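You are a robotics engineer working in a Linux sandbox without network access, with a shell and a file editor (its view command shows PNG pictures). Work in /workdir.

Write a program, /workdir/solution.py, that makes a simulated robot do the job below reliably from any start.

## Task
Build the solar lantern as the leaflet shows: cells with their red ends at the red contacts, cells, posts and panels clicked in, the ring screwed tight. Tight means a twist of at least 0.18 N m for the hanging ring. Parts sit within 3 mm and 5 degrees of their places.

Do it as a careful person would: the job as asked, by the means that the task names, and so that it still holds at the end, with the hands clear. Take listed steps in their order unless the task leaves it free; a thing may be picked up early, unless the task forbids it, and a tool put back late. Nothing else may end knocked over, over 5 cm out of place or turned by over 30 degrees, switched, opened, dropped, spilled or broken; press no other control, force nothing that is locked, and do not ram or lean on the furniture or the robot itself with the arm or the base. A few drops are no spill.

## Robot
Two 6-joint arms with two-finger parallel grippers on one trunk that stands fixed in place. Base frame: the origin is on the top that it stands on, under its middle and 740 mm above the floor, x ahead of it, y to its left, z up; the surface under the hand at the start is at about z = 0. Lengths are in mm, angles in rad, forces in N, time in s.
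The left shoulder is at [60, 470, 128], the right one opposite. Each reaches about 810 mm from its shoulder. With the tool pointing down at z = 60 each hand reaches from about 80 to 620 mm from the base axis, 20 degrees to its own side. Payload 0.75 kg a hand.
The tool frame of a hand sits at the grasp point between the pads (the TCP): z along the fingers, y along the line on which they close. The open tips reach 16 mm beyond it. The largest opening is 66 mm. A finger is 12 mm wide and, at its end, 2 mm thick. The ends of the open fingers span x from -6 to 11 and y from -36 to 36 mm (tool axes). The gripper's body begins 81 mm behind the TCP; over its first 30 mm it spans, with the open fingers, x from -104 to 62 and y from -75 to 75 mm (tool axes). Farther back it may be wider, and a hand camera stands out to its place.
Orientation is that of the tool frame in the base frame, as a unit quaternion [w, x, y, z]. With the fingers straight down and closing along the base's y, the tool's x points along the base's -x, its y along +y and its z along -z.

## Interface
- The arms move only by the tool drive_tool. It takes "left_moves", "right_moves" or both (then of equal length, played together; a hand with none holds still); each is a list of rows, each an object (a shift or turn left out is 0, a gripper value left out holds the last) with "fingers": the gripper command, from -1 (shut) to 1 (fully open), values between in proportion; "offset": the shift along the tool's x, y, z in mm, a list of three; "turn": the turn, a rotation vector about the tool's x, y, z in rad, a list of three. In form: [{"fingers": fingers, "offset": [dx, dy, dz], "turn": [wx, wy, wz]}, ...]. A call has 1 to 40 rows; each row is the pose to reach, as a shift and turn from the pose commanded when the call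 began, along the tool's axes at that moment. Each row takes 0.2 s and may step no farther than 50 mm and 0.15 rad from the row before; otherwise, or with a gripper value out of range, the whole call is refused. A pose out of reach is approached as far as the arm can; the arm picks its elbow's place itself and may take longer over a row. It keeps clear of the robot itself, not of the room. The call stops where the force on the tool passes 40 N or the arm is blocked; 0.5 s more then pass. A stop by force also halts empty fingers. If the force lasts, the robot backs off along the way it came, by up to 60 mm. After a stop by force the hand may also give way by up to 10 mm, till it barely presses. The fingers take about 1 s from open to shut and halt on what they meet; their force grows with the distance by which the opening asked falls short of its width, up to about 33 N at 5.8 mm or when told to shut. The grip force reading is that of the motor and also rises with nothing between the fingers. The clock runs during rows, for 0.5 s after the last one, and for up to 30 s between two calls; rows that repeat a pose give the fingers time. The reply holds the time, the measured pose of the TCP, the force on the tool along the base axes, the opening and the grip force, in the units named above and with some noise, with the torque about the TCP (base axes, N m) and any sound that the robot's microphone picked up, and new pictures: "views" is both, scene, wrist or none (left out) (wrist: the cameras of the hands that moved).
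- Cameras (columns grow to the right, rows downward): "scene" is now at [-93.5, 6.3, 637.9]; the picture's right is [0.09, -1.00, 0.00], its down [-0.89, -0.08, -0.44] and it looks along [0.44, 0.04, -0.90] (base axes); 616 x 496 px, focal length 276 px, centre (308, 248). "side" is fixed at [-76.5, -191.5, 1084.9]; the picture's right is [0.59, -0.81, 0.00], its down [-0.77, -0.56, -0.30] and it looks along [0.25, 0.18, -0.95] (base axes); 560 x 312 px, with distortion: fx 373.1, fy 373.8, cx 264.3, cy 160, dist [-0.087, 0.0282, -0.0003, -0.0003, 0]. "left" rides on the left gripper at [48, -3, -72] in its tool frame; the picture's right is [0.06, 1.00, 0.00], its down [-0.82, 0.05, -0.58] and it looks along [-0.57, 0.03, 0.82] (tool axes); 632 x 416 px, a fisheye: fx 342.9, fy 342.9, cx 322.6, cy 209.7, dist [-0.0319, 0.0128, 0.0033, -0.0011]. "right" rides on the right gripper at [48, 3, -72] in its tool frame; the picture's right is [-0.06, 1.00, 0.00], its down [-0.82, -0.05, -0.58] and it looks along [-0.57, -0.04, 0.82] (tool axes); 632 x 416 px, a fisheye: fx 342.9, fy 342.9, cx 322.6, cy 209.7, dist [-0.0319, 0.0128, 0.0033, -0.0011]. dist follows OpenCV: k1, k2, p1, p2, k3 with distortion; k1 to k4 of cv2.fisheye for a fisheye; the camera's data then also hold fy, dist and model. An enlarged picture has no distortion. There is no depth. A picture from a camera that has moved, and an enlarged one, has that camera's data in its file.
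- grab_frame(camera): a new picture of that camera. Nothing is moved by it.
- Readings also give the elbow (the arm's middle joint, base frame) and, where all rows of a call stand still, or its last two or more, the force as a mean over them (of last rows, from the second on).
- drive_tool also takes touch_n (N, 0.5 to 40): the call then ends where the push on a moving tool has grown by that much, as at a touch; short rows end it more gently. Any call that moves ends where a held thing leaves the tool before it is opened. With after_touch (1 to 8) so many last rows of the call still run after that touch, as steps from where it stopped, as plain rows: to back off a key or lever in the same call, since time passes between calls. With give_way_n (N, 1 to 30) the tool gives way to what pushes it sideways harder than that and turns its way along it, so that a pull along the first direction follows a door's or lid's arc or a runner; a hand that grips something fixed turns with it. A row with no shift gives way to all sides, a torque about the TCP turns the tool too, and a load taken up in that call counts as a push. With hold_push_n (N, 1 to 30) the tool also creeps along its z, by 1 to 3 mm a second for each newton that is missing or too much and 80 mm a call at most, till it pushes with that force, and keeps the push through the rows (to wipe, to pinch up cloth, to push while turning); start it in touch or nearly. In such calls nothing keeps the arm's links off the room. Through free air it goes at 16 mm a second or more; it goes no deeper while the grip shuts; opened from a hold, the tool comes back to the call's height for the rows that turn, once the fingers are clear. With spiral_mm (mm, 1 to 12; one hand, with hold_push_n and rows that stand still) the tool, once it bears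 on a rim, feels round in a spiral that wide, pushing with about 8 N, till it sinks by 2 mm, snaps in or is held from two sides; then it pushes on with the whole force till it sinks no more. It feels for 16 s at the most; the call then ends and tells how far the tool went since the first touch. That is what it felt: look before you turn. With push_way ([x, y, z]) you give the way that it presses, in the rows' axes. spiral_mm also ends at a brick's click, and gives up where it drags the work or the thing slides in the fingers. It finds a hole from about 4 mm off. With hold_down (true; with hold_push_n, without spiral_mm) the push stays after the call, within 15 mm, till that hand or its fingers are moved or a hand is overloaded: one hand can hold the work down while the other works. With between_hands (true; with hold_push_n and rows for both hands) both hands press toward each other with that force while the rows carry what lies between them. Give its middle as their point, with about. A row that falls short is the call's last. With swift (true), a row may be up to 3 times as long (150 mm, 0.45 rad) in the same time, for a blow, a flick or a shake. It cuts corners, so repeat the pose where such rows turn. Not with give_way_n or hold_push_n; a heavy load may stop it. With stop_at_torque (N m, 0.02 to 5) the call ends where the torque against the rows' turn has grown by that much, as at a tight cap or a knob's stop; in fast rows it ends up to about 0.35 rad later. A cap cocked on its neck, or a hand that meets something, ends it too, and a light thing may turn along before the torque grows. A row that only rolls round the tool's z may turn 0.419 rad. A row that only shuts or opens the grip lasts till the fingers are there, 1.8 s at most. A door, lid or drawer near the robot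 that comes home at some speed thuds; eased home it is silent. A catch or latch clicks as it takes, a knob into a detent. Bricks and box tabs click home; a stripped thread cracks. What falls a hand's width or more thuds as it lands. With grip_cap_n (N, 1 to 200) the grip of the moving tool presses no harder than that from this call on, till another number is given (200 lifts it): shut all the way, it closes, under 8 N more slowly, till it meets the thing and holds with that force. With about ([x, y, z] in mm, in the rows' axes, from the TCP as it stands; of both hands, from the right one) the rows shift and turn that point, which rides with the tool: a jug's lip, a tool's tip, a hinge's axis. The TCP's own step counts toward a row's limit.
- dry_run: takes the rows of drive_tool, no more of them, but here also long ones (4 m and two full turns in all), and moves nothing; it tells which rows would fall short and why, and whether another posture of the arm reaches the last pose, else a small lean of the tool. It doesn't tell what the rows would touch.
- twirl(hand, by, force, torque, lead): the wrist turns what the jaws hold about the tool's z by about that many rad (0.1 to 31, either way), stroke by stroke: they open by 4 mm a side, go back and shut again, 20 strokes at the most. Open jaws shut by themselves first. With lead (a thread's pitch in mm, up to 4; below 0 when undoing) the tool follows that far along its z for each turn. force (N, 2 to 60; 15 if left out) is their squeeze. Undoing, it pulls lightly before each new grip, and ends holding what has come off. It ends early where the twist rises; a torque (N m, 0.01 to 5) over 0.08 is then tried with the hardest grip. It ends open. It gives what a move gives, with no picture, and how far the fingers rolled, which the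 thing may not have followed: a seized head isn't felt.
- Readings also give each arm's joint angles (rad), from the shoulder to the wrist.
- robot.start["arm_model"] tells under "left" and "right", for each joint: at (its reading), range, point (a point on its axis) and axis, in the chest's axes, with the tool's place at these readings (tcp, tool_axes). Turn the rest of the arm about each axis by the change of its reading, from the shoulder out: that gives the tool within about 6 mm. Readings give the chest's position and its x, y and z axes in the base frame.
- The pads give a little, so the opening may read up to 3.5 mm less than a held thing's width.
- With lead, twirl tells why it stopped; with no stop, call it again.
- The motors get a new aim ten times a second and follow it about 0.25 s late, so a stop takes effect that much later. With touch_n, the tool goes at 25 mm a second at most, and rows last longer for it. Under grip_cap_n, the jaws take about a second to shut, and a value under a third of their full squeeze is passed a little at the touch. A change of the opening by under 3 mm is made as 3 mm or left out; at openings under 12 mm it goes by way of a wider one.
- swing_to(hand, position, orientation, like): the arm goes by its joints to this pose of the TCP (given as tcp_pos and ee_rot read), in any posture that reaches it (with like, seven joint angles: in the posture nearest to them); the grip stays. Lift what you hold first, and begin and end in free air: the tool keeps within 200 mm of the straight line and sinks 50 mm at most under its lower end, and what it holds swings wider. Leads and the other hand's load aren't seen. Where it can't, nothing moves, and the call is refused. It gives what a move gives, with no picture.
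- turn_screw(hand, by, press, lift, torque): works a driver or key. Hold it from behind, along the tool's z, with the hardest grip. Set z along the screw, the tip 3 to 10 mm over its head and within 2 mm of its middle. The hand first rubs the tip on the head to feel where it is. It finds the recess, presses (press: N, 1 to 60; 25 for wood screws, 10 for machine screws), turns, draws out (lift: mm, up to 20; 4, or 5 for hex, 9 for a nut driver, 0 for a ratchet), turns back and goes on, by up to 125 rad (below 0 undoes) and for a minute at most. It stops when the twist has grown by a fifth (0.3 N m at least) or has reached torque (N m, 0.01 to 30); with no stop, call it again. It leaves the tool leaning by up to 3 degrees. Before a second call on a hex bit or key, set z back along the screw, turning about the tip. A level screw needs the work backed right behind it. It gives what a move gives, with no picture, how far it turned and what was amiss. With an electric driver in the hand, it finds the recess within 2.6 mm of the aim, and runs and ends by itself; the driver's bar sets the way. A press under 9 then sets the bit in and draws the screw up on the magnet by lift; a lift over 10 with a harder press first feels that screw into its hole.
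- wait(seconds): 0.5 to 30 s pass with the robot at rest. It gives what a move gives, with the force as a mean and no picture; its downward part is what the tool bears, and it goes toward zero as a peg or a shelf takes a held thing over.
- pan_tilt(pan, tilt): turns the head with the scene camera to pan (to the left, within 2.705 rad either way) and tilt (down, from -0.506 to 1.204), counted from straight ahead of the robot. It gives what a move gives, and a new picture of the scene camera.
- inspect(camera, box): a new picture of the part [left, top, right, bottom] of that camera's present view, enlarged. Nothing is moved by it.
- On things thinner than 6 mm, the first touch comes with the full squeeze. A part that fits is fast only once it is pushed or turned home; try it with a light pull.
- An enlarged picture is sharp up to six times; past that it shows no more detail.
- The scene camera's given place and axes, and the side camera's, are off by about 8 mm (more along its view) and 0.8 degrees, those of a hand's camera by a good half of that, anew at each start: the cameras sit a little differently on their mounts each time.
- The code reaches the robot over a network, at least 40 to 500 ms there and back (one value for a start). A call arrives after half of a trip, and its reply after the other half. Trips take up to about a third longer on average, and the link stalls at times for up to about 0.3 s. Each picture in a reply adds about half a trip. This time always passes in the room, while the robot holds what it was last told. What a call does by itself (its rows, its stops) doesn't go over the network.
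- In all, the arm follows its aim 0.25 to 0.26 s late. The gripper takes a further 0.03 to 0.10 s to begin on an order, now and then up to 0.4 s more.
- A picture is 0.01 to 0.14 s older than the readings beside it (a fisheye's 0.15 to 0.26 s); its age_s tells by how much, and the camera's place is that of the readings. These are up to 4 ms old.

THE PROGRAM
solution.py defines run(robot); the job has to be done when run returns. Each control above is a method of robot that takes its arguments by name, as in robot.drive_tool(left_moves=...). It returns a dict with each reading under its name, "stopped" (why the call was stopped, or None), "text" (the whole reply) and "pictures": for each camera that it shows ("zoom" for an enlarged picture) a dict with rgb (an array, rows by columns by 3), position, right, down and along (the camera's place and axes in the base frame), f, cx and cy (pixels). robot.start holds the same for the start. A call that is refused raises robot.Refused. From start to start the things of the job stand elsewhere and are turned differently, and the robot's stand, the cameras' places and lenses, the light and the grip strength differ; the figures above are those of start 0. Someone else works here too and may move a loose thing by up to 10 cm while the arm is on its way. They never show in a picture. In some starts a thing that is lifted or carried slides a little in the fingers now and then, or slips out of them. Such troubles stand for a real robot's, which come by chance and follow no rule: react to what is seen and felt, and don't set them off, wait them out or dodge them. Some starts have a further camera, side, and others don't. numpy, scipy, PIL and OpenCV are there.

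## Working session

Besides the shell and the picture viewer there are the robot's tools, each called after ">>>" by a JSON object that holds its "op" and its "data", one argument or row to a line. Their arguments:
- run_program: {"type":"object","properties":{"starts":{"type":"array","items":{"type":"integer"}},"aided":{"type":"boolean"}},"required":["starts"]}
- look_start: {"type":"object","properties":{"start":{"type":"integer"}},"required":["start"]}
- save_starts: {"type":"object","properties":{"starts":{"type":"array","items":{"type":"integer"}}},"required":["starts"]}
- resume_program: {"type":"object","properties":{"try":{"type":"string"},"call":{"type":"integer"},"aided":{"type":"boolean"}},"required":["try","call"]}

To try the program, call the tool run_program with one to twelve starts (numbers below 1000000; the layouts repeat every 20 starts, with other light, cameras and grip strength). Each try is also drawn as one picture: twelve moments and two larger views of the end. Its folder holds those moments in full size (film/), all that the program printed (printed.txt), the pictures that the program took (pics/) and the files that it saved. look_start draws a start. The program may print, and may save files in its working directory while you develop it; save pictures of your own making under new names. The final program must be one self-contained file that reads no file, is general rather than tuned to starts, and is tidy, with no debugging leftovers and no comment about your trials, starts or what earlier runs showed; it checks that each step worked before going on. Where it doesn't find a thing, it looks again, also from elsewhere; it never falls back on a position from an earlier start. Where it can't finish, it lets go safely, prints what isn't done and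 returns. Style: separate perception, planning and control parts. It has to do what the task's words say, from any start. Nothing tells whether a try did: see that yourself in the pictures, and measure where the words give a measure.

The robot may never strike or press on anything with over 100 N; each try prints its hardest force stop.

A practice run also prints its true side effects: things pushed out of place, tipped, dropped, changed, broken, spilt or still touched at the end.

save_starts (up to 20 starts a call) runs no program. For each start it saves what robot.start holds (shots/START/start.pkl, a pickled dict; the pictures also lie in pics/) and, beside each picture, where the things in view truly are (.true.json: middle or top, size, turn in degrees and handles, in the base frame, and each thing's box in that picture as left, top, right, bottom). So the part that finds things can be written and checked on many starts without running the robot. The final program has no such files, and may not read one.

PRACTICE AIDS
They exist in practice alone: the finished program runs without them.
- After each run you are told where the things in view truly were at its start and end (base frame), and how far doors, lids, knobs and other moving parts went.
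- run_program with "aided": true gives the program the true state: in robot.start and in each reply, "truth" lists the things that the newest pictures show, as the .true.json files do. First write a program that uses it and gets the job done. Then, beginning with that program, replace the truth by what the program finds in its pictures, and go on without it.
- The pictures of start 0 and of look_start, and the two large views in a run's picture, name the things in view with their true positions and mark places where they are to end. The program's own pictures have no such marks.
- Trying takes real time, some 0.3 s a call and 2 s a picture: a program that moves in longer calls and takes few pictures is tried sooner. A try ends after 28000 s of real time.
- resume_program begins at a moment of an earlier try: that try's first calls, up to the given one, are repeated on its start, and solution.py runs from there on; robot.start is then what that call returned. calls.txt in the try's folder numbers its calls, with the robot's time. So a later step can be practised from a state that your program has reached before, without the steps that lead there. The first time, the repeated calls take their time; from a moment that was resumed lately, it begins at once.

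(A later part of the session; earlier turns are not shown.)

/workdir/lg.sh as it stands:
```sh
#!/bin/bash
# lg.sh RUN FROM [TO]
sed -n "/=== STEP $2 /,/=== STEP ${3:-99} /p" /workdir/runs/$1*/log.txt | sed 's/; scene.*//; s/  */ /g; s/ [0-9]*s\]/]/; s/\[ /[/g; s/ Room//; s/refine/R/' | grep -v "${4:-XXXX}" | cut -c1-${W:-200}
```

>>> {"op": "run_program", "data": {
  "starts": [0,10,12,17],
  "aided": true
}}

```text
start 0: the program ran to its end; ended at 975 s after 639 calls; force stops 0; side effects: none; picture: runs/024_start0/film.png
truly, at the start (base frame, mm): lantern base middle [192.0, -27.0, 80.0], turned -71.0 degrees; lantern deck middle [105.0, -210.0, 22.0], turned -90.0 degrees; led column middle [255.0, -330.0, 36.0], turned -90.0 degrees; mirror cone middle [195.0, -330.0, 15.0], turned -90.0 degrees; wide frosted pane middle [213.0, 332.0, 50.0], turned -89.0 degrees; narrow frosted pane middle [214.0, 222.0, 50.0], turned -89.0 degrees; wide frosted pane middle [273.0, 333.0, 50.0], turned -89.0 degrees; narrow frosted pane middle [274.0, 223.0, 50.0], turned -89.0 degrees; lantern roof middle [230.0, -210.0, 20.0], turned -90.0 degrees; red seal middle [130.0, -330.0, 12.0], turned -90.0 degrees; lantern cell middle [52.0, 330.0, 20.0], turned -89.0 degrees; lantern cell middle [53.0, 220.0, 20.0], turned -89.0 degrees; corner post middle [131.0, 351.0, 55.0], turned -89.0 degrees; corner post middle [132.0, 301.0, 55.0], turned -89.0 degrees; corner post middle [133.0, 251.0, 55.0], turned -89.0 degrees; corner post middle [133.0, 201.0, 55.0], turned -89.0 degrees
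truly, at the end (base frame, mm): lantern base middle [199.0, 16.0, 80.0], turned -71.0 degrees; lantern deck middle [201.0, 16.0, 38.0], turned 109.0 degrees; led column middle [201.0, 16.0, 80.0], turned 64.0 degrees; mirror cone middle [201.0, 16.0, 115.0], turned 81.0 degrees; wide frosted pane middle [213.0, 332.0, 50.0], turned -89.0 degrees; narrow frosted pane middle [214.0, 222.0, 50.0], turned -89.0 degrees; wide frosted pane middle [273.0, 333.0, 50.0], turned -89.0 degrees; narrow frosted pane middle [274.0, 223.0, 50.0], turned -89.0 degrees; lantern roof middle [230.0, -210.0, 20.0], turned -90.0 degrees; red seal middle [130.0, -330.0, 12.0], turned -90.0 degrees; lantern cell middle [180.0, 10.0, 15.0], turned -71.0 degrees; lantern cell middle [220.0, 23.0, 15.0], turned -71.0 degrees; corner post middle [143.0, 71.0, 35.0], turned 109.0 degrees; corner post middle [220.0, 71.0, 78.0], turned -71.0 degrees; corner post middle [182.0, -39.0, 78.0], turned -70.0 degrees; corner post middle [250.0, -16.0, 78.0], turned -71.0 degrees
step 8 the post is not in its seat

start 10: the program ran to its end; ended at 207 s after 119 calls; force stops 0; side effects: ln cell1 is still touched; picture: runs/024_start10/film.png
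truly, at the start (base frame, mm): lantern base middle [219.0, 53.0, 80.0], turned -53.0 degrees; lantern deck middle [105.0, -210.0, 22.0], turned -90.0 degrees; led column middle [255.0, -330.0, 36.0], turned -90.0 degrees; mirror cone middle [195.0, -330.0, 15.0], turned -90.0 degrees; wide frosted pane middle [224.0, 339.0, 50.0], turned -90.0 degrees; narrow frosted pane middle [224.0, 229.0, 50.0], turned -90.0 degrees; wide frosted pane middle [284.0, 339.0, 50.0], turned -90.0 degrees; narrow frosted pane middle [284.0, 229.0, 50.0], turned -90.0 degrees; lantern roof middle [230.0, -210.0, 20.0], turned -90.0 degrees; red seal middle [130.0, -330.0, 12.0], turned -90.0 degrees; lantern cell middle [62.0, 338.0, 20.0], turned -90.0 degrees; lantern cell middle [63.0, 228.0, 20.0], turned -90.0 degrees; corner post middle [142.0, 358.0, 55.0], turned -90.0 degrees; corner post middle [142.0, 308.0, 55.0], turned -90.0 degrees; corner post middle [143.0, 258.0, 55.0], turned -90.0 degrees; corner post middle [143.0, 208.0, 55.0], turned -90.0 degrees
truly, at the end (base frame, mm): lantern base middle [210.0, 25.0, 80.0], turned -53.0 degrees; lantern deck middle [105.0, -210.0, 22.0], turned -90.0 degrees; led column middle [255.0, -330.0, 36.0], turned -90.0 degrees; mirror cone middle [195.0, -330.0, 15.0], turned -90.0 degrees; wide frosted pane middle [224.0, 339.0, 50.0], turned -90.0 degrees; narrow frosted pane middle [224.0, 229.0, 50.0], turned -90.0 degrees; wide frosted pane middle [284.0, 339.0, 50.0], turned -90.0 degrees; narrow frosted pane middle [284.0, 229.0, 50.0], turned -90.0 degrees; lantern roof middle [230.0, -210.0, 20.0], turned -90.0 degrees; red seal middle [130.0, -330.0, 12.0], turned -90.0 degrees; lantern cell middle [62.0, 338.0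, 20.0], turned -90.0 degrees; lantern cell middle [63.0, 229.0, 46.0], turned -90.0 degrees; corner post middle [142.0, 358.0, 55.0], turned -90.0 degrees; corner post middle [142.0, 308.0, 55.0], turned -90.0 degrees; corner post middle [143.0, 258.0, 55.0], turned -90.0 degrees; corner post middle [143.0, 208.0, 55.0], turned -90.0 degrees
step 0 there is no free route

start 12: the program crashed; ended at 12 s after 9 calls; force stops 0; side effects: none; picture: runs/024_start12/film.png
truly, at the start (base frame, mm): lantern base middle [235.0, 43.0, 80.0], turned -105.0 degrees; lantern deck middle [105.0, -210.0, 22.0], turned -90.0 degrees; led column middle [255.0, -330.0, 36.0], turned -90.0 degrees; mirror cone middle [195.0, -330.0, 15.0], turned -90.0 degrees; wide frosted pane middle [198.0, 338.0, 50.0], turned -89.0 degrees; narrow frosted pane middle [199.0, 228.0, 50.0], turned -89.0 degrees; wide frosted pane middle [258.0, 339.0, 50.0], turned -89.0 degrees; narrow frosted pane middle [259.0, 229.0, 50.0], turned -89.0 degrees; lantern roof middle [230.0, -210.0, 20.0], turned -90.0 degrees; red seal middle [130.0, -330.0, 12.0], turned -90.0 degrees; lantern cell middle [36.0, 336.0, 20.0], turned -89.0 degrees; lantern cell middle [38.0, 226.0, 20.0], turned -89.0 degrees; corner post middle [116.0, 357.0, 55.0], turned -89.0 degrees; corner post middle [117.0, 307.0, 55.0], turned -89.0 degrees; corner post middle [118.0, 257.0, 55.0], turned -89.0 degrees; corner post middle [118.0, 207.0, 55.0], turned -89.0 degrees
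truly, at the end (base frame, mm): lantern base middle [235.0, 43.0, 80.0], turned -105.0 degrees; lantern deck middle [105.0, -210.0, 22.0], turned -90.0 degrees; led column middle [255.0, -330.0, 36.0], turned -90.0 degrees; mirror cone middle [195.0, -330.0, 15.0], turned -90.0 degrees; wide frosted pane middle [198.0, 338.0, 50.0], turned -89.0 degrees; narrow frosted pane middle [199.0, 228.0, 50.0], turned -89.0 degrees; wide frosted pane middle [258.0, 339.0, 50.0], turned -89.0 degrees; narrow frosted pane middle [259.0, 229.0, 50.0], turned -89.0 degrees; lantern roof middle [230.0, -210.0, 20.0], turned -90.0 degrees; red seal middle [130.0, -330.0, 12.0], turned -90.0 degrees; lantern cell middle [36.0, 336.0, 20.0], turned -89.0 degrees; lantern cell middle [38.0, 226.0, 20.0], turned -89.0 degrees; corner post middle [116.0, 357.0, 55.0], turned -89.0 degrees; corner post middle [117.0, 307.0, 55.0], turned -89.0 degrees; corner post middle [118.0, 257.0, 55.0], turned -89.0 degrees; corner post middle [118.0, 207.0, 55.0], turned -89.0 degrees
Traceback (most recent call last):
  File "solution.py", line 2013, in run
    DEV.bench=Bench(robot); job=Builder(DEV.bench); job.bench.prepare(); LOG('cal',DEV.cal); TRUTH(job.bench.parts)
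                                                    ~~~~~~~~~~~~~~~~~^^
  File "solution.py", line 1595, in prepare
    self.base = next(part for part in self.parts if part.kind is BASE)
                ~~~~^^^^^^^^^^^^^^^^^^^^^^^^^^^^^^^^^^^^^^^^^^^^^^^^^^
StopIteration

start 17: the program ran to its end; ended at 1343 s after 769 calls; force stops 0; side effects: none; picture: runs/024_start17/film.png
truly, at the start (base frame, mm): lantern base middle [205.0, -22.0, 80.0], turned -93.0 degrees; lantern deck middle [105.0, -210.0, 22.0], turned -90.0 degrees; led column middle [255.0, -330.0, 36.0], turned -90.0 degrees; mirror cone middle [195.0, -330.0, 15.0], turned -90.0 degrees; wide frosted pane middle [201.0, 339.0, 50.0], turned -86.0 degrees; narrow frosted pane middle [208.0, 229.0, 50.0], turned -86.0 degrees; wide frosted pane middle [261.0, 343.0, 50.0], turned -86.0 degrees; narrow frosted pane middle [268.0, 233.0, 50.0], turned -86.0 degrees; lantern roof middle [230.0, -210.0, 20.0], turned -90.0 degrees; red seal middle [130.0, -330.0, 12.0], turned -90.0 degrees; lantern cell middle [40.0, 328.0, 20.0], turned -86.0 degrees; lantern cell middle [47.0, 218.0, 20.0], turned -86.0 degrees; corner post middle [118.0, 353.0, 55.0], turned -86.0 degrees; corner post middle [122.0, 303.0, 55.0], turned -86.0 degrees; corner post middle [125.0, 254.0, 55.0], turned -86.0 degrees; corner post middle [129.0, 204.0, 55.0], turned -86.0 degrees
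truly, at the end (base frame, mm): lantern base middle [200.0, 21.0, 80.0], turned -93.0 degrees; lantern deck middle [201.0, 21.0, 38.0], turned 87.0 degrees; led column middle [202.0, 21.0, 80.0], turned 87.0 degrees; mirror cone middle [201.0, 21.0, 115.0], turned 60.0 degrees; wide frosted pane middle [237.0, 19.0, 82.0], turned -93.0 degrees; narrow frosted pane middle [199.0, -25.0, 82.0], turned 177.0 degrees; wide frosted pane middle [165.0, 23.0, 82.0], turned -93.0 degrees; narrow frosted pane middle [204.0, 67.0, 82.0], turned -3.0 degrees; lantern roof middle [231.0, -211.0, 20.0], turned -84.0 degrees; red seal middle [130.0, -330.0, 12.0], turned -90.0 degrees; lantern cell middle [180.0, 22.0, 16.0], turned -94.0 degrees; lantern cell middle [222.0, 20.0, 15.0], turned -94.0 degrees; corner post middle [168.0, 69.0, 78.0], turned -93.0 degrees; corner post middle [240.0, 65.0, 78.0], turned -93.0 degrees; corner post middle [163.0, -23.0, 78.0], turned -93.0 degrees; corner post middle [235.0, -27.0, 78.0], turned -92.0 degrees
step 13 the arm was stopped: stopped in row 6 (right hand): the held thing left the tool; the commanded pose is now the measured one
```

```bash
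cd /workdir; for d in runs/024*; do echo $d; cat $d/printed.txt | tail -3 | cut -c1-200; grep -h "clicks\|heard\|TRUE\|  ! \|end call" $d/log.txt | sed 's/\[[0-9]* [0-9]*s\] *//; s/CALL drive_tool None//; s/TRUE base ([^)]*)//; s/heard: //' | tr '\n' ' ' | cut -c1-1500; echo; done
```

```text
runs/024_start0
step 8 the post is not in its seat
 ['snap'] clicks 1  lantern cell [-1. 22.] z6.0 y0 t3  ['snap'] clicks 2  lantern cell [ -1. -20.] z5.0 y0 t6; lantern cell [ 0. 22.] z6.0 y-1 t3 clicks 2  lantern deck [0. 1.] z24.0 y179 t0 clicks 2  led column [-1.  1.] z52.0 y135 t0 clicks 2  mirror cone [-1.  1.] z108.0 y151 t0  ['snap'] clicks 3  corner post [46. 37.] z31.0 y0 t0  ['snap'] clicks 4  corner post [ 46. -35.] z31.0 y1 t0; corner post [47. 37.] z31.0 y0 t0  ['snap'] clicks 5  corner post [-45.  38.] z31.0 y0 t0; corner post [ 46. -35.] z31.0 y1 t0; corner post [47. 37.] z31.0 y-1 t0 ! install the post is not in its seat end call 639 real 650 

runs/024_start10
step 0 there is no free route
! travel there is no free route ! travel there is no free route ! insert there is no free route ! install there is no free route end call 119 real 154 

runs/024_start12
    self.base = next(part for part in self.parts if part.kind is BASE)
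                ~~~~^^^^^^^^^^^^^^^^^^^^^^^^^^^^^^^^^^^^^^^^^^^^^^^^^^
StopIteration

runs/024_start17
step 13 the arm was stopped: stopped in row 6 (right hand): the held thing left the tool; the commanded pose is now the measured one
 ['snap'] clicks 1  lantern cell [ 1. 22.] z5.0 y-1 t7  ['snap'] clicks 2  lantern cell [  0. -20.] z6.0 y-1 t2; lantern cell [ 1. 22.] z5.0 y-1 t5 clicks 2  lantern deck [-0.  1.] z24.0 y179 t0 clicks 2  led column [-0.  2.] z52.0 y179 t0 clicks 2  mirror cone [-1.  1.] z108.0 y153 t0  ['snap'] clicks 3  corner post [46. 36.] z31.0 y0 t0  ['snap'] clicks 4  corner post [ 45. -36.] z31.0 y-1 t0; corner post [45. 36.] z31.0 y1 t0  ['snap'] clicks 5  corner post [-46.  38.] z31.0 y0 t0; corner post [ 45. -36.] z31.0 y-1 t0; corner post [45. 36.] z31.0 y1 t0  ['snap'] clicks 6  corner post [-47. -35.] z31.0 y-1 t0; corner post [-46.  38.] z31.0 y0 t0; corner post [ 45. -36.] z31.0 y-1 t0; corner post [45. 36.] z31.0 y1 t0 clicks 6  wide frosted pane [ 0. 37.] z40.0 y0 t0  ['pop']  ['snap'] clicks 6  wide frosted pane [ 0. 37.] z40.0 y0 t0; wide frosted pane [ -0. -35.] z40.0 y0 t0 clicks 6  wide frosted pane [ 0. 37.] z40.0 y0 t0; narrow frosted pane [46.  1.] z40.0 y-90 t0; wide frosted pane [ -0. -35.] z40.0 y0 t0 clicks 6  wide frosted pane [ 0. 37.] z40.0 y0 t0; narrow frosted pane [46.  1.] z40.0 y-90 t0; wide frosted pane [ -0. -35.] z40.0 y0 t0; narrow frosted pane [-46.   2.] z40.0 y90 t0 ! slide the arm was stopped: stopped in row 6 (right hand): the held thing left the tool; the commanded pose is now the measured one ! take the arm was stopped: stopped in row 6 (right hand): the held thing left the tool; the commanded pose is now the measured one ! fetch the arm was st
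```

```bash
cd /workdir && W=210 ./lg.sh 024_start0 8 99; W=210 ./lg.sh 024_start17 13 99; cat ov.py
```

```text
[510] === STEP 8 call 510 real 533
[510] > install post (-46.0,-36.0,30.6 y0.0 l0.0)
[510] > stand_lantern
[510] > fetch post (-46.0,-36.0,30.6 y0.0 l0.0)
[510] > take post Grasp
[510] > grasp post Grasp
[511] < travel (131.7,345.6,142.8 y90.4 l177.8) miss [1.73 -0.84 0.49][-0.22 -0.06 0. ] F[2.5 -4.2 2.5] w37.1
[514] R [166] post 0.89/400 ; post -2.9 2.9 0.2 |1.2 1.9 0.2
[516] < slide (131.6,347.1,117.9 y90.6 l179.9) miss [-0.74 -0.14 -0.11][0.09 -0.12 0.01] F[-0.8 -2.7 2.6] w24.1
[517] < slide (131.5,347.1,97.9 y90.6 l179.9) miss [0.01 -0.43 0.7 ][-0.11 -0.12 0.04] F[1.1 -0.7 3.9] w24.1
[519] < slide (131.2,347.0,123.3 y90.6 l179.7) miss [-0.03 -0.15 -0.51][0.25 0.15 -0.15] F[-0.6 -0.3 -4.9] w11.1
[521] R [167] post 0.84/428 ; pinch -0.2 0.0 -0.7 |-0.1 -0.2 -0.2
[521] < fetch left 
[521] > insert left (-46.0,-36.0,30.6 y0.0 l0.0)
[522] < travel (153.0,45.7,138.2 y108.5 l179.8) miss [-0.8 0.01 -0.27][0.25 -0.13 -0.19] F[-2.6 9.9 -3. ] w11.1 load(-46.5,-36.4,48.3 y179.8 l0.3)
[525] R [168, 169] deck 0.93/505, post 0.79/339 ; base 0.5 -0.2 -0.5 |0.1 -0.1 -0.1
[526] < slide (152.6,45.7,132.1 y108.5 l178.5) miss [-0.25 -0.43 1.92][-0.26 0.14 0.01] F[2. -10.8 1.6] w11.1 load(-45.4,-36.7,43.5 y-180.0 l0.3)
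[527] < slide (152.6,45.7,132.1 y108.5 l178.5) miss [0.34 0.5 -0.81][-0.02 -0.14 0.11] F[-0.4 0.2 1.8] w11.1 load(-46.3,-35.3,40.8 y-179.9 l0.1)
[530] R [170, 171] deck 0.92/491, post 0.78/325 ; base 0.2 0.0 -0.1 |0.1 -0.1 -0.0
[533] < trim (152.6,45.8,129.8 y108.5 l178.2) 1.52 point miss [-0.24 -0.44 0.91] F[-0.6 0.6 -2.4] w11.1 load(-45.6,-36.4,39.5 y-179.8 l0.1)
[536] R [172, 173] deck 0.92/500, post 0.74/309 ; base 0.0 -0.1 -0.7 |0.0 -0.1 0.0
[537] < trim (152.4,46.2,129.9 y108.5 l177.4) 1.30 point miss [-0.01 -0.5 1.49] F[-0.5 -1.5 -0.3] w11.1 load(-45.5,-36.2,40.1 y-179.9 l0.7)
[540] R [174, 175] deck 0.93/514, post 0.71/295 ; base -0.2 0.2 -0.4 |0.1 -0.1 -0.0
[547] < trim (152.3,46.9,130.8 y108.3 l176.3) 0.71 point miss [-0.14 0.21 1.19] F[-1.5 4. -1.7] w11.1 load(-46.2,-36.1,39.8 y-180.0 l1.7)
[548] < dip 6.19 F[-1.3 4.7 6.6] w11.1 load(-46.4,-36.4,37.7 y-179.9 l2.0)
[551] R [176, 177] deck 0.93/514, post 0.69/279 ; base -0.2 -0.2 -0.5 |0.1 -0.1 0.1
[552] < dip -4.01 F[1.9 -6.3 -1.6] w11.1 load(-45.3,-36.1,41.6 y-180.0 l1.7)
[555] R [178, 179] deck 0.92/522, post 0.63/264 ; base 0.3 0.1 -0.5 |0.1 -0.0 0.0
[559] < trim (152.1,47.1,131.3 y108.1 l175.2) 2.06 point miss [-0.22 -0.95 3.09] F[1. -1.2 0.6] w11.1 load(-45.2,-36.5,41.7 y-179.8 l2.1)
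[562] R [180, 181] deck 0.92/540, post 0.57/239 ; base 0.2 -0.0 -0.4 |0.0 -0.1 -0.0
[572] < trim (152.1,47.2,131.5 y107.9 l173.9) 1.43 point miss [-0.17 -0.18 3.6 ] F[-0.5 2.9 -1.4] w11.1 load(-45.9,-36.2,42.2 y-179.8 l3.2)
[575] R [182, 183] deck 0.92/536, post 0.56/237 ; base -0.0 -0.1 -0.2 |0.0 -0.1 -0.0
[585] < trim (151.9,47.3,131.8 y107.9 l173.1) 0.46 point miss [-0.3 0.78 3.57] F[0. 0.7 -0.9] w11.1 load(-46.8,-36.0,42.2 y-179.7 l4.1)
[586] < dip 8.57 F[-0.2 3.1 8.2] w11.1 load(-46.8,-36.1,37.1 y-179.7 l4.5)
[589] R [184, 185] deck 0.91/523, post 0.54/219 ; base -0.1 0.1 -0.4 |0.0 -0.1 0.1
[590] < dip -4.56 F[1.2 -9. -0.3] w11.1 load(-47.2,-36.6,42.0 y-179.6 l4.2)
[593] R [186, 187] deck 0.93/531, post 0.56/237 ; base 0.1 -0.0 -0.4 |0.0 -0.1 0.0
[599] < trim (151.6,47.7,132.4 y108.6 l172.9) 2.46 point miss [-0.17 -0.92 2.83] F[-1.1 -2.2 1. ] w11.1 load(-45.2,-36.5,41.4 y179.8 l3.9)
[602] R [188, 189] deck 0.91/535, post 0.53/222 ; base -0.0 0.0 -0.4 |0.0 -0.1 -0.0
[612] < trim (151.7,48.1,132.6 y108.5 l171.6) 1.10 point miss [0.04 0.13 2.85] F[0.3 0.9 -0.3] w11.1 load(-46.1,-35.9,41.5 y179.9 l5.0)
[615] R [190, 191] deck 0.92/537, post 0.49/205 ; base -0.5 0.3 -0.3 |0.1 -0.0 -0.0
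[620] < trim (151.9,48.7,133.0 y108.4 l170.7) 1.65 point miss [-0.32 -0.45 2.33] F[1.3 -2.6 1.1] w11.1 load(-45.7,-36.4,40.9 y-179.9 l5.7)
[621] < dip 7.33 F[-0.5 3.5 5.4] w11.1 load(-46.7,-35.9,35.9 y-179.9 l6.2)
[622] < slide (151.9,48.7,122.0 y108.4 l170.7) miss [-0.02 -0.08 7.67][-0.64 -0.15 0.09] F[1.2 -3.4 8. ] w11.1 load(-44.9,-36.1,35.3 y-179.9 l0.7)
[625] R [192, 193] deck 0.91/566, post 0.56/219 ; base 0.9 -0.2 -0.3 |0.1 -0.1 0.3
[626] < relax F[0. 2.1 -0.3] w11.1 load(-38.0,-35.9,36.3 y179.7 l5.6)
[626] < insert (-46.0,-36.0,30.6 y-180.0 l0.0) 
[626] > press_home left 6
[627] < press 6 F[0.6 -0.1 11.4] w11.1 load(-37.8,-36.7,36.2 y179.7 l5.6)
[628] < press 10 F[-0.6 -0.2 13.3] w11.1 load(-38.4,-36.7,36.1 y179.7 l5.5)
[629] < press 14 F[-0.9 1.7 16.1] w11.1 load(-41.8,-36.7,35.3 y179.6 l4.8)
[630] < press 18 F[-0.9 -1. 24. ] w11.1 load(-46.6,-36.7,34.3 y179.6 l3.9)
[631] < press 22 F[-2. 4.1 23.4] w11.1 load(-55.3,-36.8,31.4 y179.5 l2.1)
[632] < press 26 F[-2.5 8.4 25.3] w11.2 load(-71.1,-36.0,24.7 y179.4 l0.7)
[633] < relax F[-0.2 2.8 -1. ] w11.1 load(-72.8,-35.7,23.0 y179.4 l1.1)
[633] > let_go left base (-46.0,-36.0,30.6 y-180.0 l0.0)
[635] < slide (143.4,72.6,157.2 y108.2 l176.3) miss [0.4 -0.46 -0.63][-0.05 -0.02 0.04] F[0.4 0. -4.4] w14.0
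[639] R [194, 195] deck 0.79/372, post 0.21/81, post 0.72/125, post 0.92/377, post 0.90/76 ; base 0.4 -0.1 -0.3 |-0.0 -0.1 0.1
[639] ! install the post is not in its seat
[639] end call 639 real 650
[758] === STEP 13 call 758 real 842
[758] > install roof (0.0,0.0,118.2 y0.0 l0.0)
[758] > stand_lantern
[758] > fetch roof (0.0,0.0,118.2 y0.0 l0.0)
[758] > take roof Grasp
[758] > grasp roof Grasp
[759] < travel (340.0,423.0,240.0 y170.5 l180.0) miss [0.04 -0.23 -0.9 ][0.31 0.02 0.14] F[5.9 -2.2 3.1] w27.7
[760] < travel (227.9,-220.4,83.1 y-119.8 l168.0) miss [0.68 0.85 0.35][0.02 -0.08 0.39] F[1.5 -0.3 2.9] w65.9
[763] R [224] roof 0.91/317 ; roof 0.3 0.8 0.0 |-0.0 -0.0 0.1
[765] < slide (229.6,-215.6,58.7 y-119.7 l168.0) miss [-0.18 1.1 -0.24][0.18 -0.28 -0.05] F[1.8 0.1 3.7] w38.2
[766] < slide (231.7,-212.0,39.1 y-119.7 l168.0) miss [-0.77 -0.77 0.71][-0.13 -0.02 0.03] F[0.5 0.8 3.5] w38.2
[767] < slide (231.7,-212.0,39.1 y-119.7 l168.0) miss [-0.68 -0.77 -0.6 ][-0.22 0.05 0.02] F[-3.2 -4.7 -0.8] w38.2
[769] CALL drive_tool stopped in row 6 (right hand): the held thing left the tool; the commanded pose is now the measured one ['stopped in row 6 (right hand): the held thing left the tool; the commanded pose is
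[769] ! slide the arm was stopped: stopped in row 6 (right hand): the held thing left the tool; the commanded pose is now the measured one
[769] ! take the arm was stopped: stopped in row 6 (right hand): the held thing left the tool; the commanded pose is now the measured one
[769] ! fetch the arm was stopped: stopped in row 6 (right hand): the held thing left the tool; the commanded pose is now the measured one
[769] ! install the arm was stopped: stopped in row 6 (right hand): the held thing left the tool; the commanded pose is now the measured one
[769] end call 769 real 851
import sys,numpy as np,cv2
from PIL import Image
run=sys.argv[1]; ns=[]; cols=3; scale=1
for a in sys.argv[2:]:
    if a.startswith('c'): cols=int(a[1:])
    elif a.startswith('s'): scale=float(a[1:])
    elif '-' in a: x,y=map(int,a.split('-')); ns+=list(range(x,y+1))
    else: ns.append(int(a))
import glob
d=glob.glob(f'/workdir/runs/{run}*')[0] if not run.startswith('/') else run
ims=[np.array(Image.open(f'{d}/o/{n:04d}.jpg')) for n in ns]
if scale!=1: ims=[cv2.resize(i,None,fx=scale,fy=scale,interpolation=cv2.INTER_AREA) for i in ims]
h=max(i.shape[0] for i in ims);w=max(i.shape[1] for i in ims)
W=np.zeros((h*((len(ims)+cols-1)//cols),w*min(cols,len(ims)),3),np.uint8)
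for k,i in enumerate(ims): W[h*(k//cols):h*(k//cols)+i.shape[0],w*(k%cols):w*(k%cols)+i.shape[1]]=i
Image.fromarray(W).save('/workdir/v/a.png')
```

```bash
cd /workdir && python3 ov.py 024_start0 167 168 170 176 190 191 c3 s0.75
```

```text
(no output)
```

View /workdir/v/a.png

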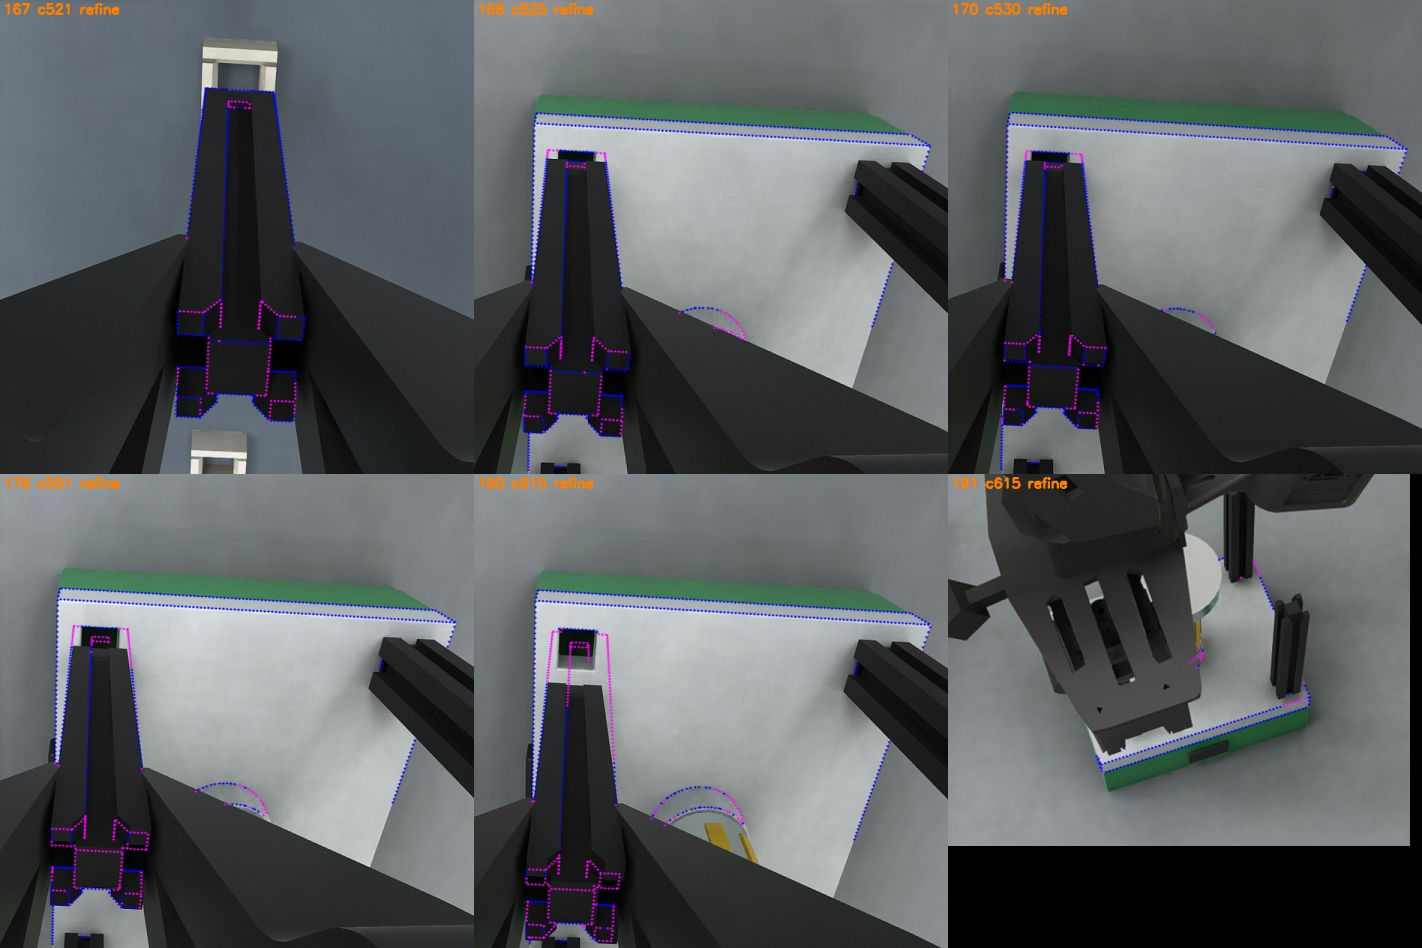

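```bash
cd /workdir && W=210 ./lg.sh 024_start10 0 99 | tail -32; cat runs/024_start12/log.txt | cut -c1-200; ls runs/024_start12/o; python3 ov.py 024_start12 1-3 c3 s0.75
```

```text
[89] === STEP 0 call 89 real 125
[89] > install cell (0.0,21.0,14.6 y0.0 l0.0)
[89] > stand_lantern
[89] > grasp base Grasp
[90] < travel (212.7,52.3,206.0 y81.7 l180.0) miss [-0.94 0.78 0.13][-0.14 -0.14 -0.07] F[-3.1 9.2 -3.5] w66.0
[93] R [53] base 0.75/1037 ; base 0.2 0.3 0.3 |0.4 0.1 -0.0
[95] < slide (212.3,51.4,181.3 y81.7 l179.6) miss [0.71 0.71 -0.9 ][0.23 -0.08 0.2 ] F[-0.1 -1.3 2.4] w18.5
[96] < slide (212.4,51.5,161.3 y81.7 l179.6) miss [0.25 0.57 -0.17][0.37 0.04 -0.05] F[0.6 -0.9 2.8] w18.5
[98] < slide (212.3,51.7,168.7 y81.7 l179.5) miss [-0.22 1.01 -1.83][0.48 0.17 0.01] F[-0.6 1.1 -8.3] w5.5
[99] < slide (204.8,23.6,169.8 y81.7 l179.6) 6.00 miss [0.05 0.82 -2.77][0.55 0.02 -0.14] F[-3.1 11.7 -5.6] w5.5
[99] > set_down left (205.0,25.0,1.0 y-53.3 l0.0)
[100] < slide (204.8,23.6,163.8 y81.7 l179.6) miss [-0.24 -0.19 -0.69][0.35 0.07 -0.03] F[3.6 -10.9 -0.2] w5.5
[101] < slide (204.8,23.6,157.8 y81.7 l179.6) miss [-0.65 0.51 2.17][0.04 0.1 -0.02] F[2.1 -10.5 2.4] w5.5
[102] < relax F[-1.1 1.8 -3.7] w5.5
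[102] > let_go left None (204.0,25.7,1.0 y-53.3 l0.0)
[104] < slide (204.0,24.4,199.9 y81.7 l179.4) miss [0.21 0.15 -0.11][-0.02 -0.13 0.02] F[-2.8 10.8 -5.2] w13.5
[108] R [54, 55] base 0.77/2391 ; base -0.0 1.1 0.1 |0.1 -0.2 0.1
[108] > fetch cell (0.0,21.0,14.6 y0.0 l0.0)
[108] > take cell Grasp
[108] > grasp cell Grasp
[109] < travel (57.1,192.6,72.3 y90.2 l156.0) miss [-1.34 0.43 0.62][0.03 -0.09 0.08] F[1.2 -1.4 2.7] w31.5
[112] R [56] cell 0.98/342 ; cell 1.7 -0.9 -0.1 |-0.4 -1.8 -0.5
[114] < slide (56.1,201.9,50.2 y89.5 l157.8) miss [-0.69 -0.18 1.55][-0.17 0.04 0.13] F[-1.1 -4.8 -1.3] w30.4
[115] < slide (56.0,209.5,31.6 y89.5 l157.8) miss [0.1 -0.2 -0.59][0.17 0.03 -0.18] F[-0.7 -2.3 3.4] w30.4
[117] < slide (56.2,209.5,55.7 y89.4 l157.6) miss [0.07 0.44 0.92][0.4 -0.11 0. ] F[0.6 1. -6. ] w16.9
[119] R [57] cell 0.97/289 ; pinch 0.5 0.2 -0.5 |-0.1 1.1 -0.5
[119] < fetch left 
[119] > insert left (0.0,21.0,14.6 y0.0 l0.0)
[119] ! travel there is no free route
[119] ! insert there is no free route
[119] ! install there is no free route
[119] end call 119 real 154
[2 4s] < travel Room (340.0,423.1,240.0 y170.5 l180.0)  miss [ 1.3  -0.39 -0.3 ][-0.14 -0.12  0.17] F[ 5.3 -2.7  2.8] w66.1
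[4 8s] < travel Room (340.0,-422.9,240.0 y-170.5 l180.0)  miss [1.2  0.31 1.2 ][ 0.05 -0.26 -0.11] F[ 5.8 -0.2  5.1] w66.1
[9 10s] found 2 of 3 [1, 2, 3] deck(107.4,-195.4,-7.3 y-88.8 l0.4); roof(229.0,-190.6,-1.9 y-88.5 l0.5)
0001.jpg
0002.jpg
0003.jpg
```

View /workdir/v/a.png

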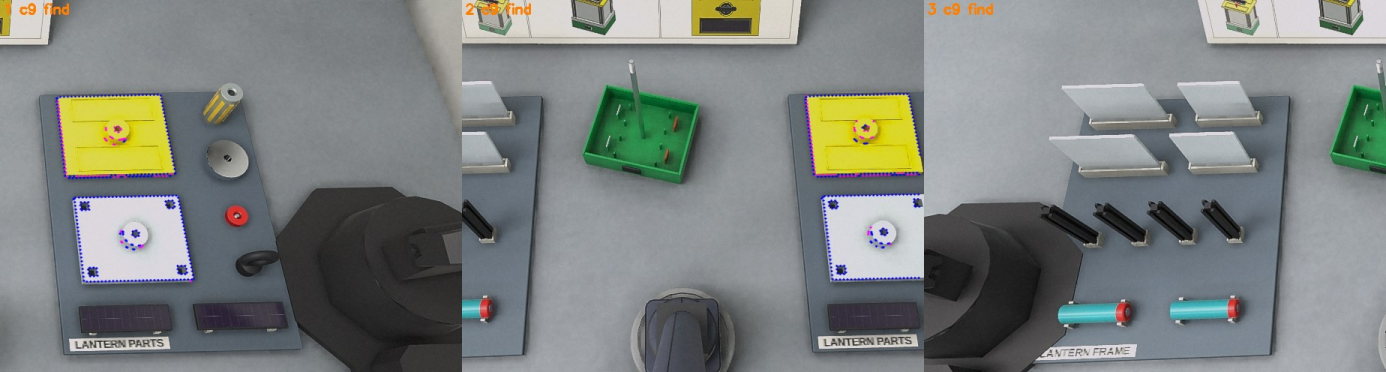

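```bash
cd /workdir && ls && wc -l src/*.py *.py
```

```text
base0.py
build.py
dev.py
ds
jl.py
lg.sh
mont.py
off.py
old
ov.py
pics
runs
shots
solution.py
src
start0
t_cal.py
t_dim.py
t_f2.py
t_find.py
t_finger.py
t_grip.py
t_j.py
t_leaf.py
t_mod.py
t_plan.py
t_route.py
t_tip.py
t_why.py
v
x_cal.py
x_job.py
x_t.py
x_tiles.py
z_dev.py
   218 src/a_geom.py
   208 src/b_kit.py
   329 src/c_track.py
   224 src/d_find.py
   366 src/e_kin.py
   186 src/f_arm.py
   150 src/g_bench.py
   196 src/h_job.py
    65 base0.py
    11 build.py
    73 dev.py
     8 jl.py
    11 mont.py
    11 off.py
    16 ov.py
  2020 solution.py
    12 t_cal.py
    36 t_dim.py
    17 t_f2.py
    23 t_find.py
    39 t_finger.py
    10 t_grip.py
     9 t_j.py
    20 t_leaf.py
    31 t_mod.py
    24 t_plan.py
     7 t_route.py
    13 t_tip.py
    20 t_why.py
    21 x_cal.py
    38 x_job.py
    17 x_t.py
    14 x_tiles.py
   101 z_dev.py
  4544 total
```

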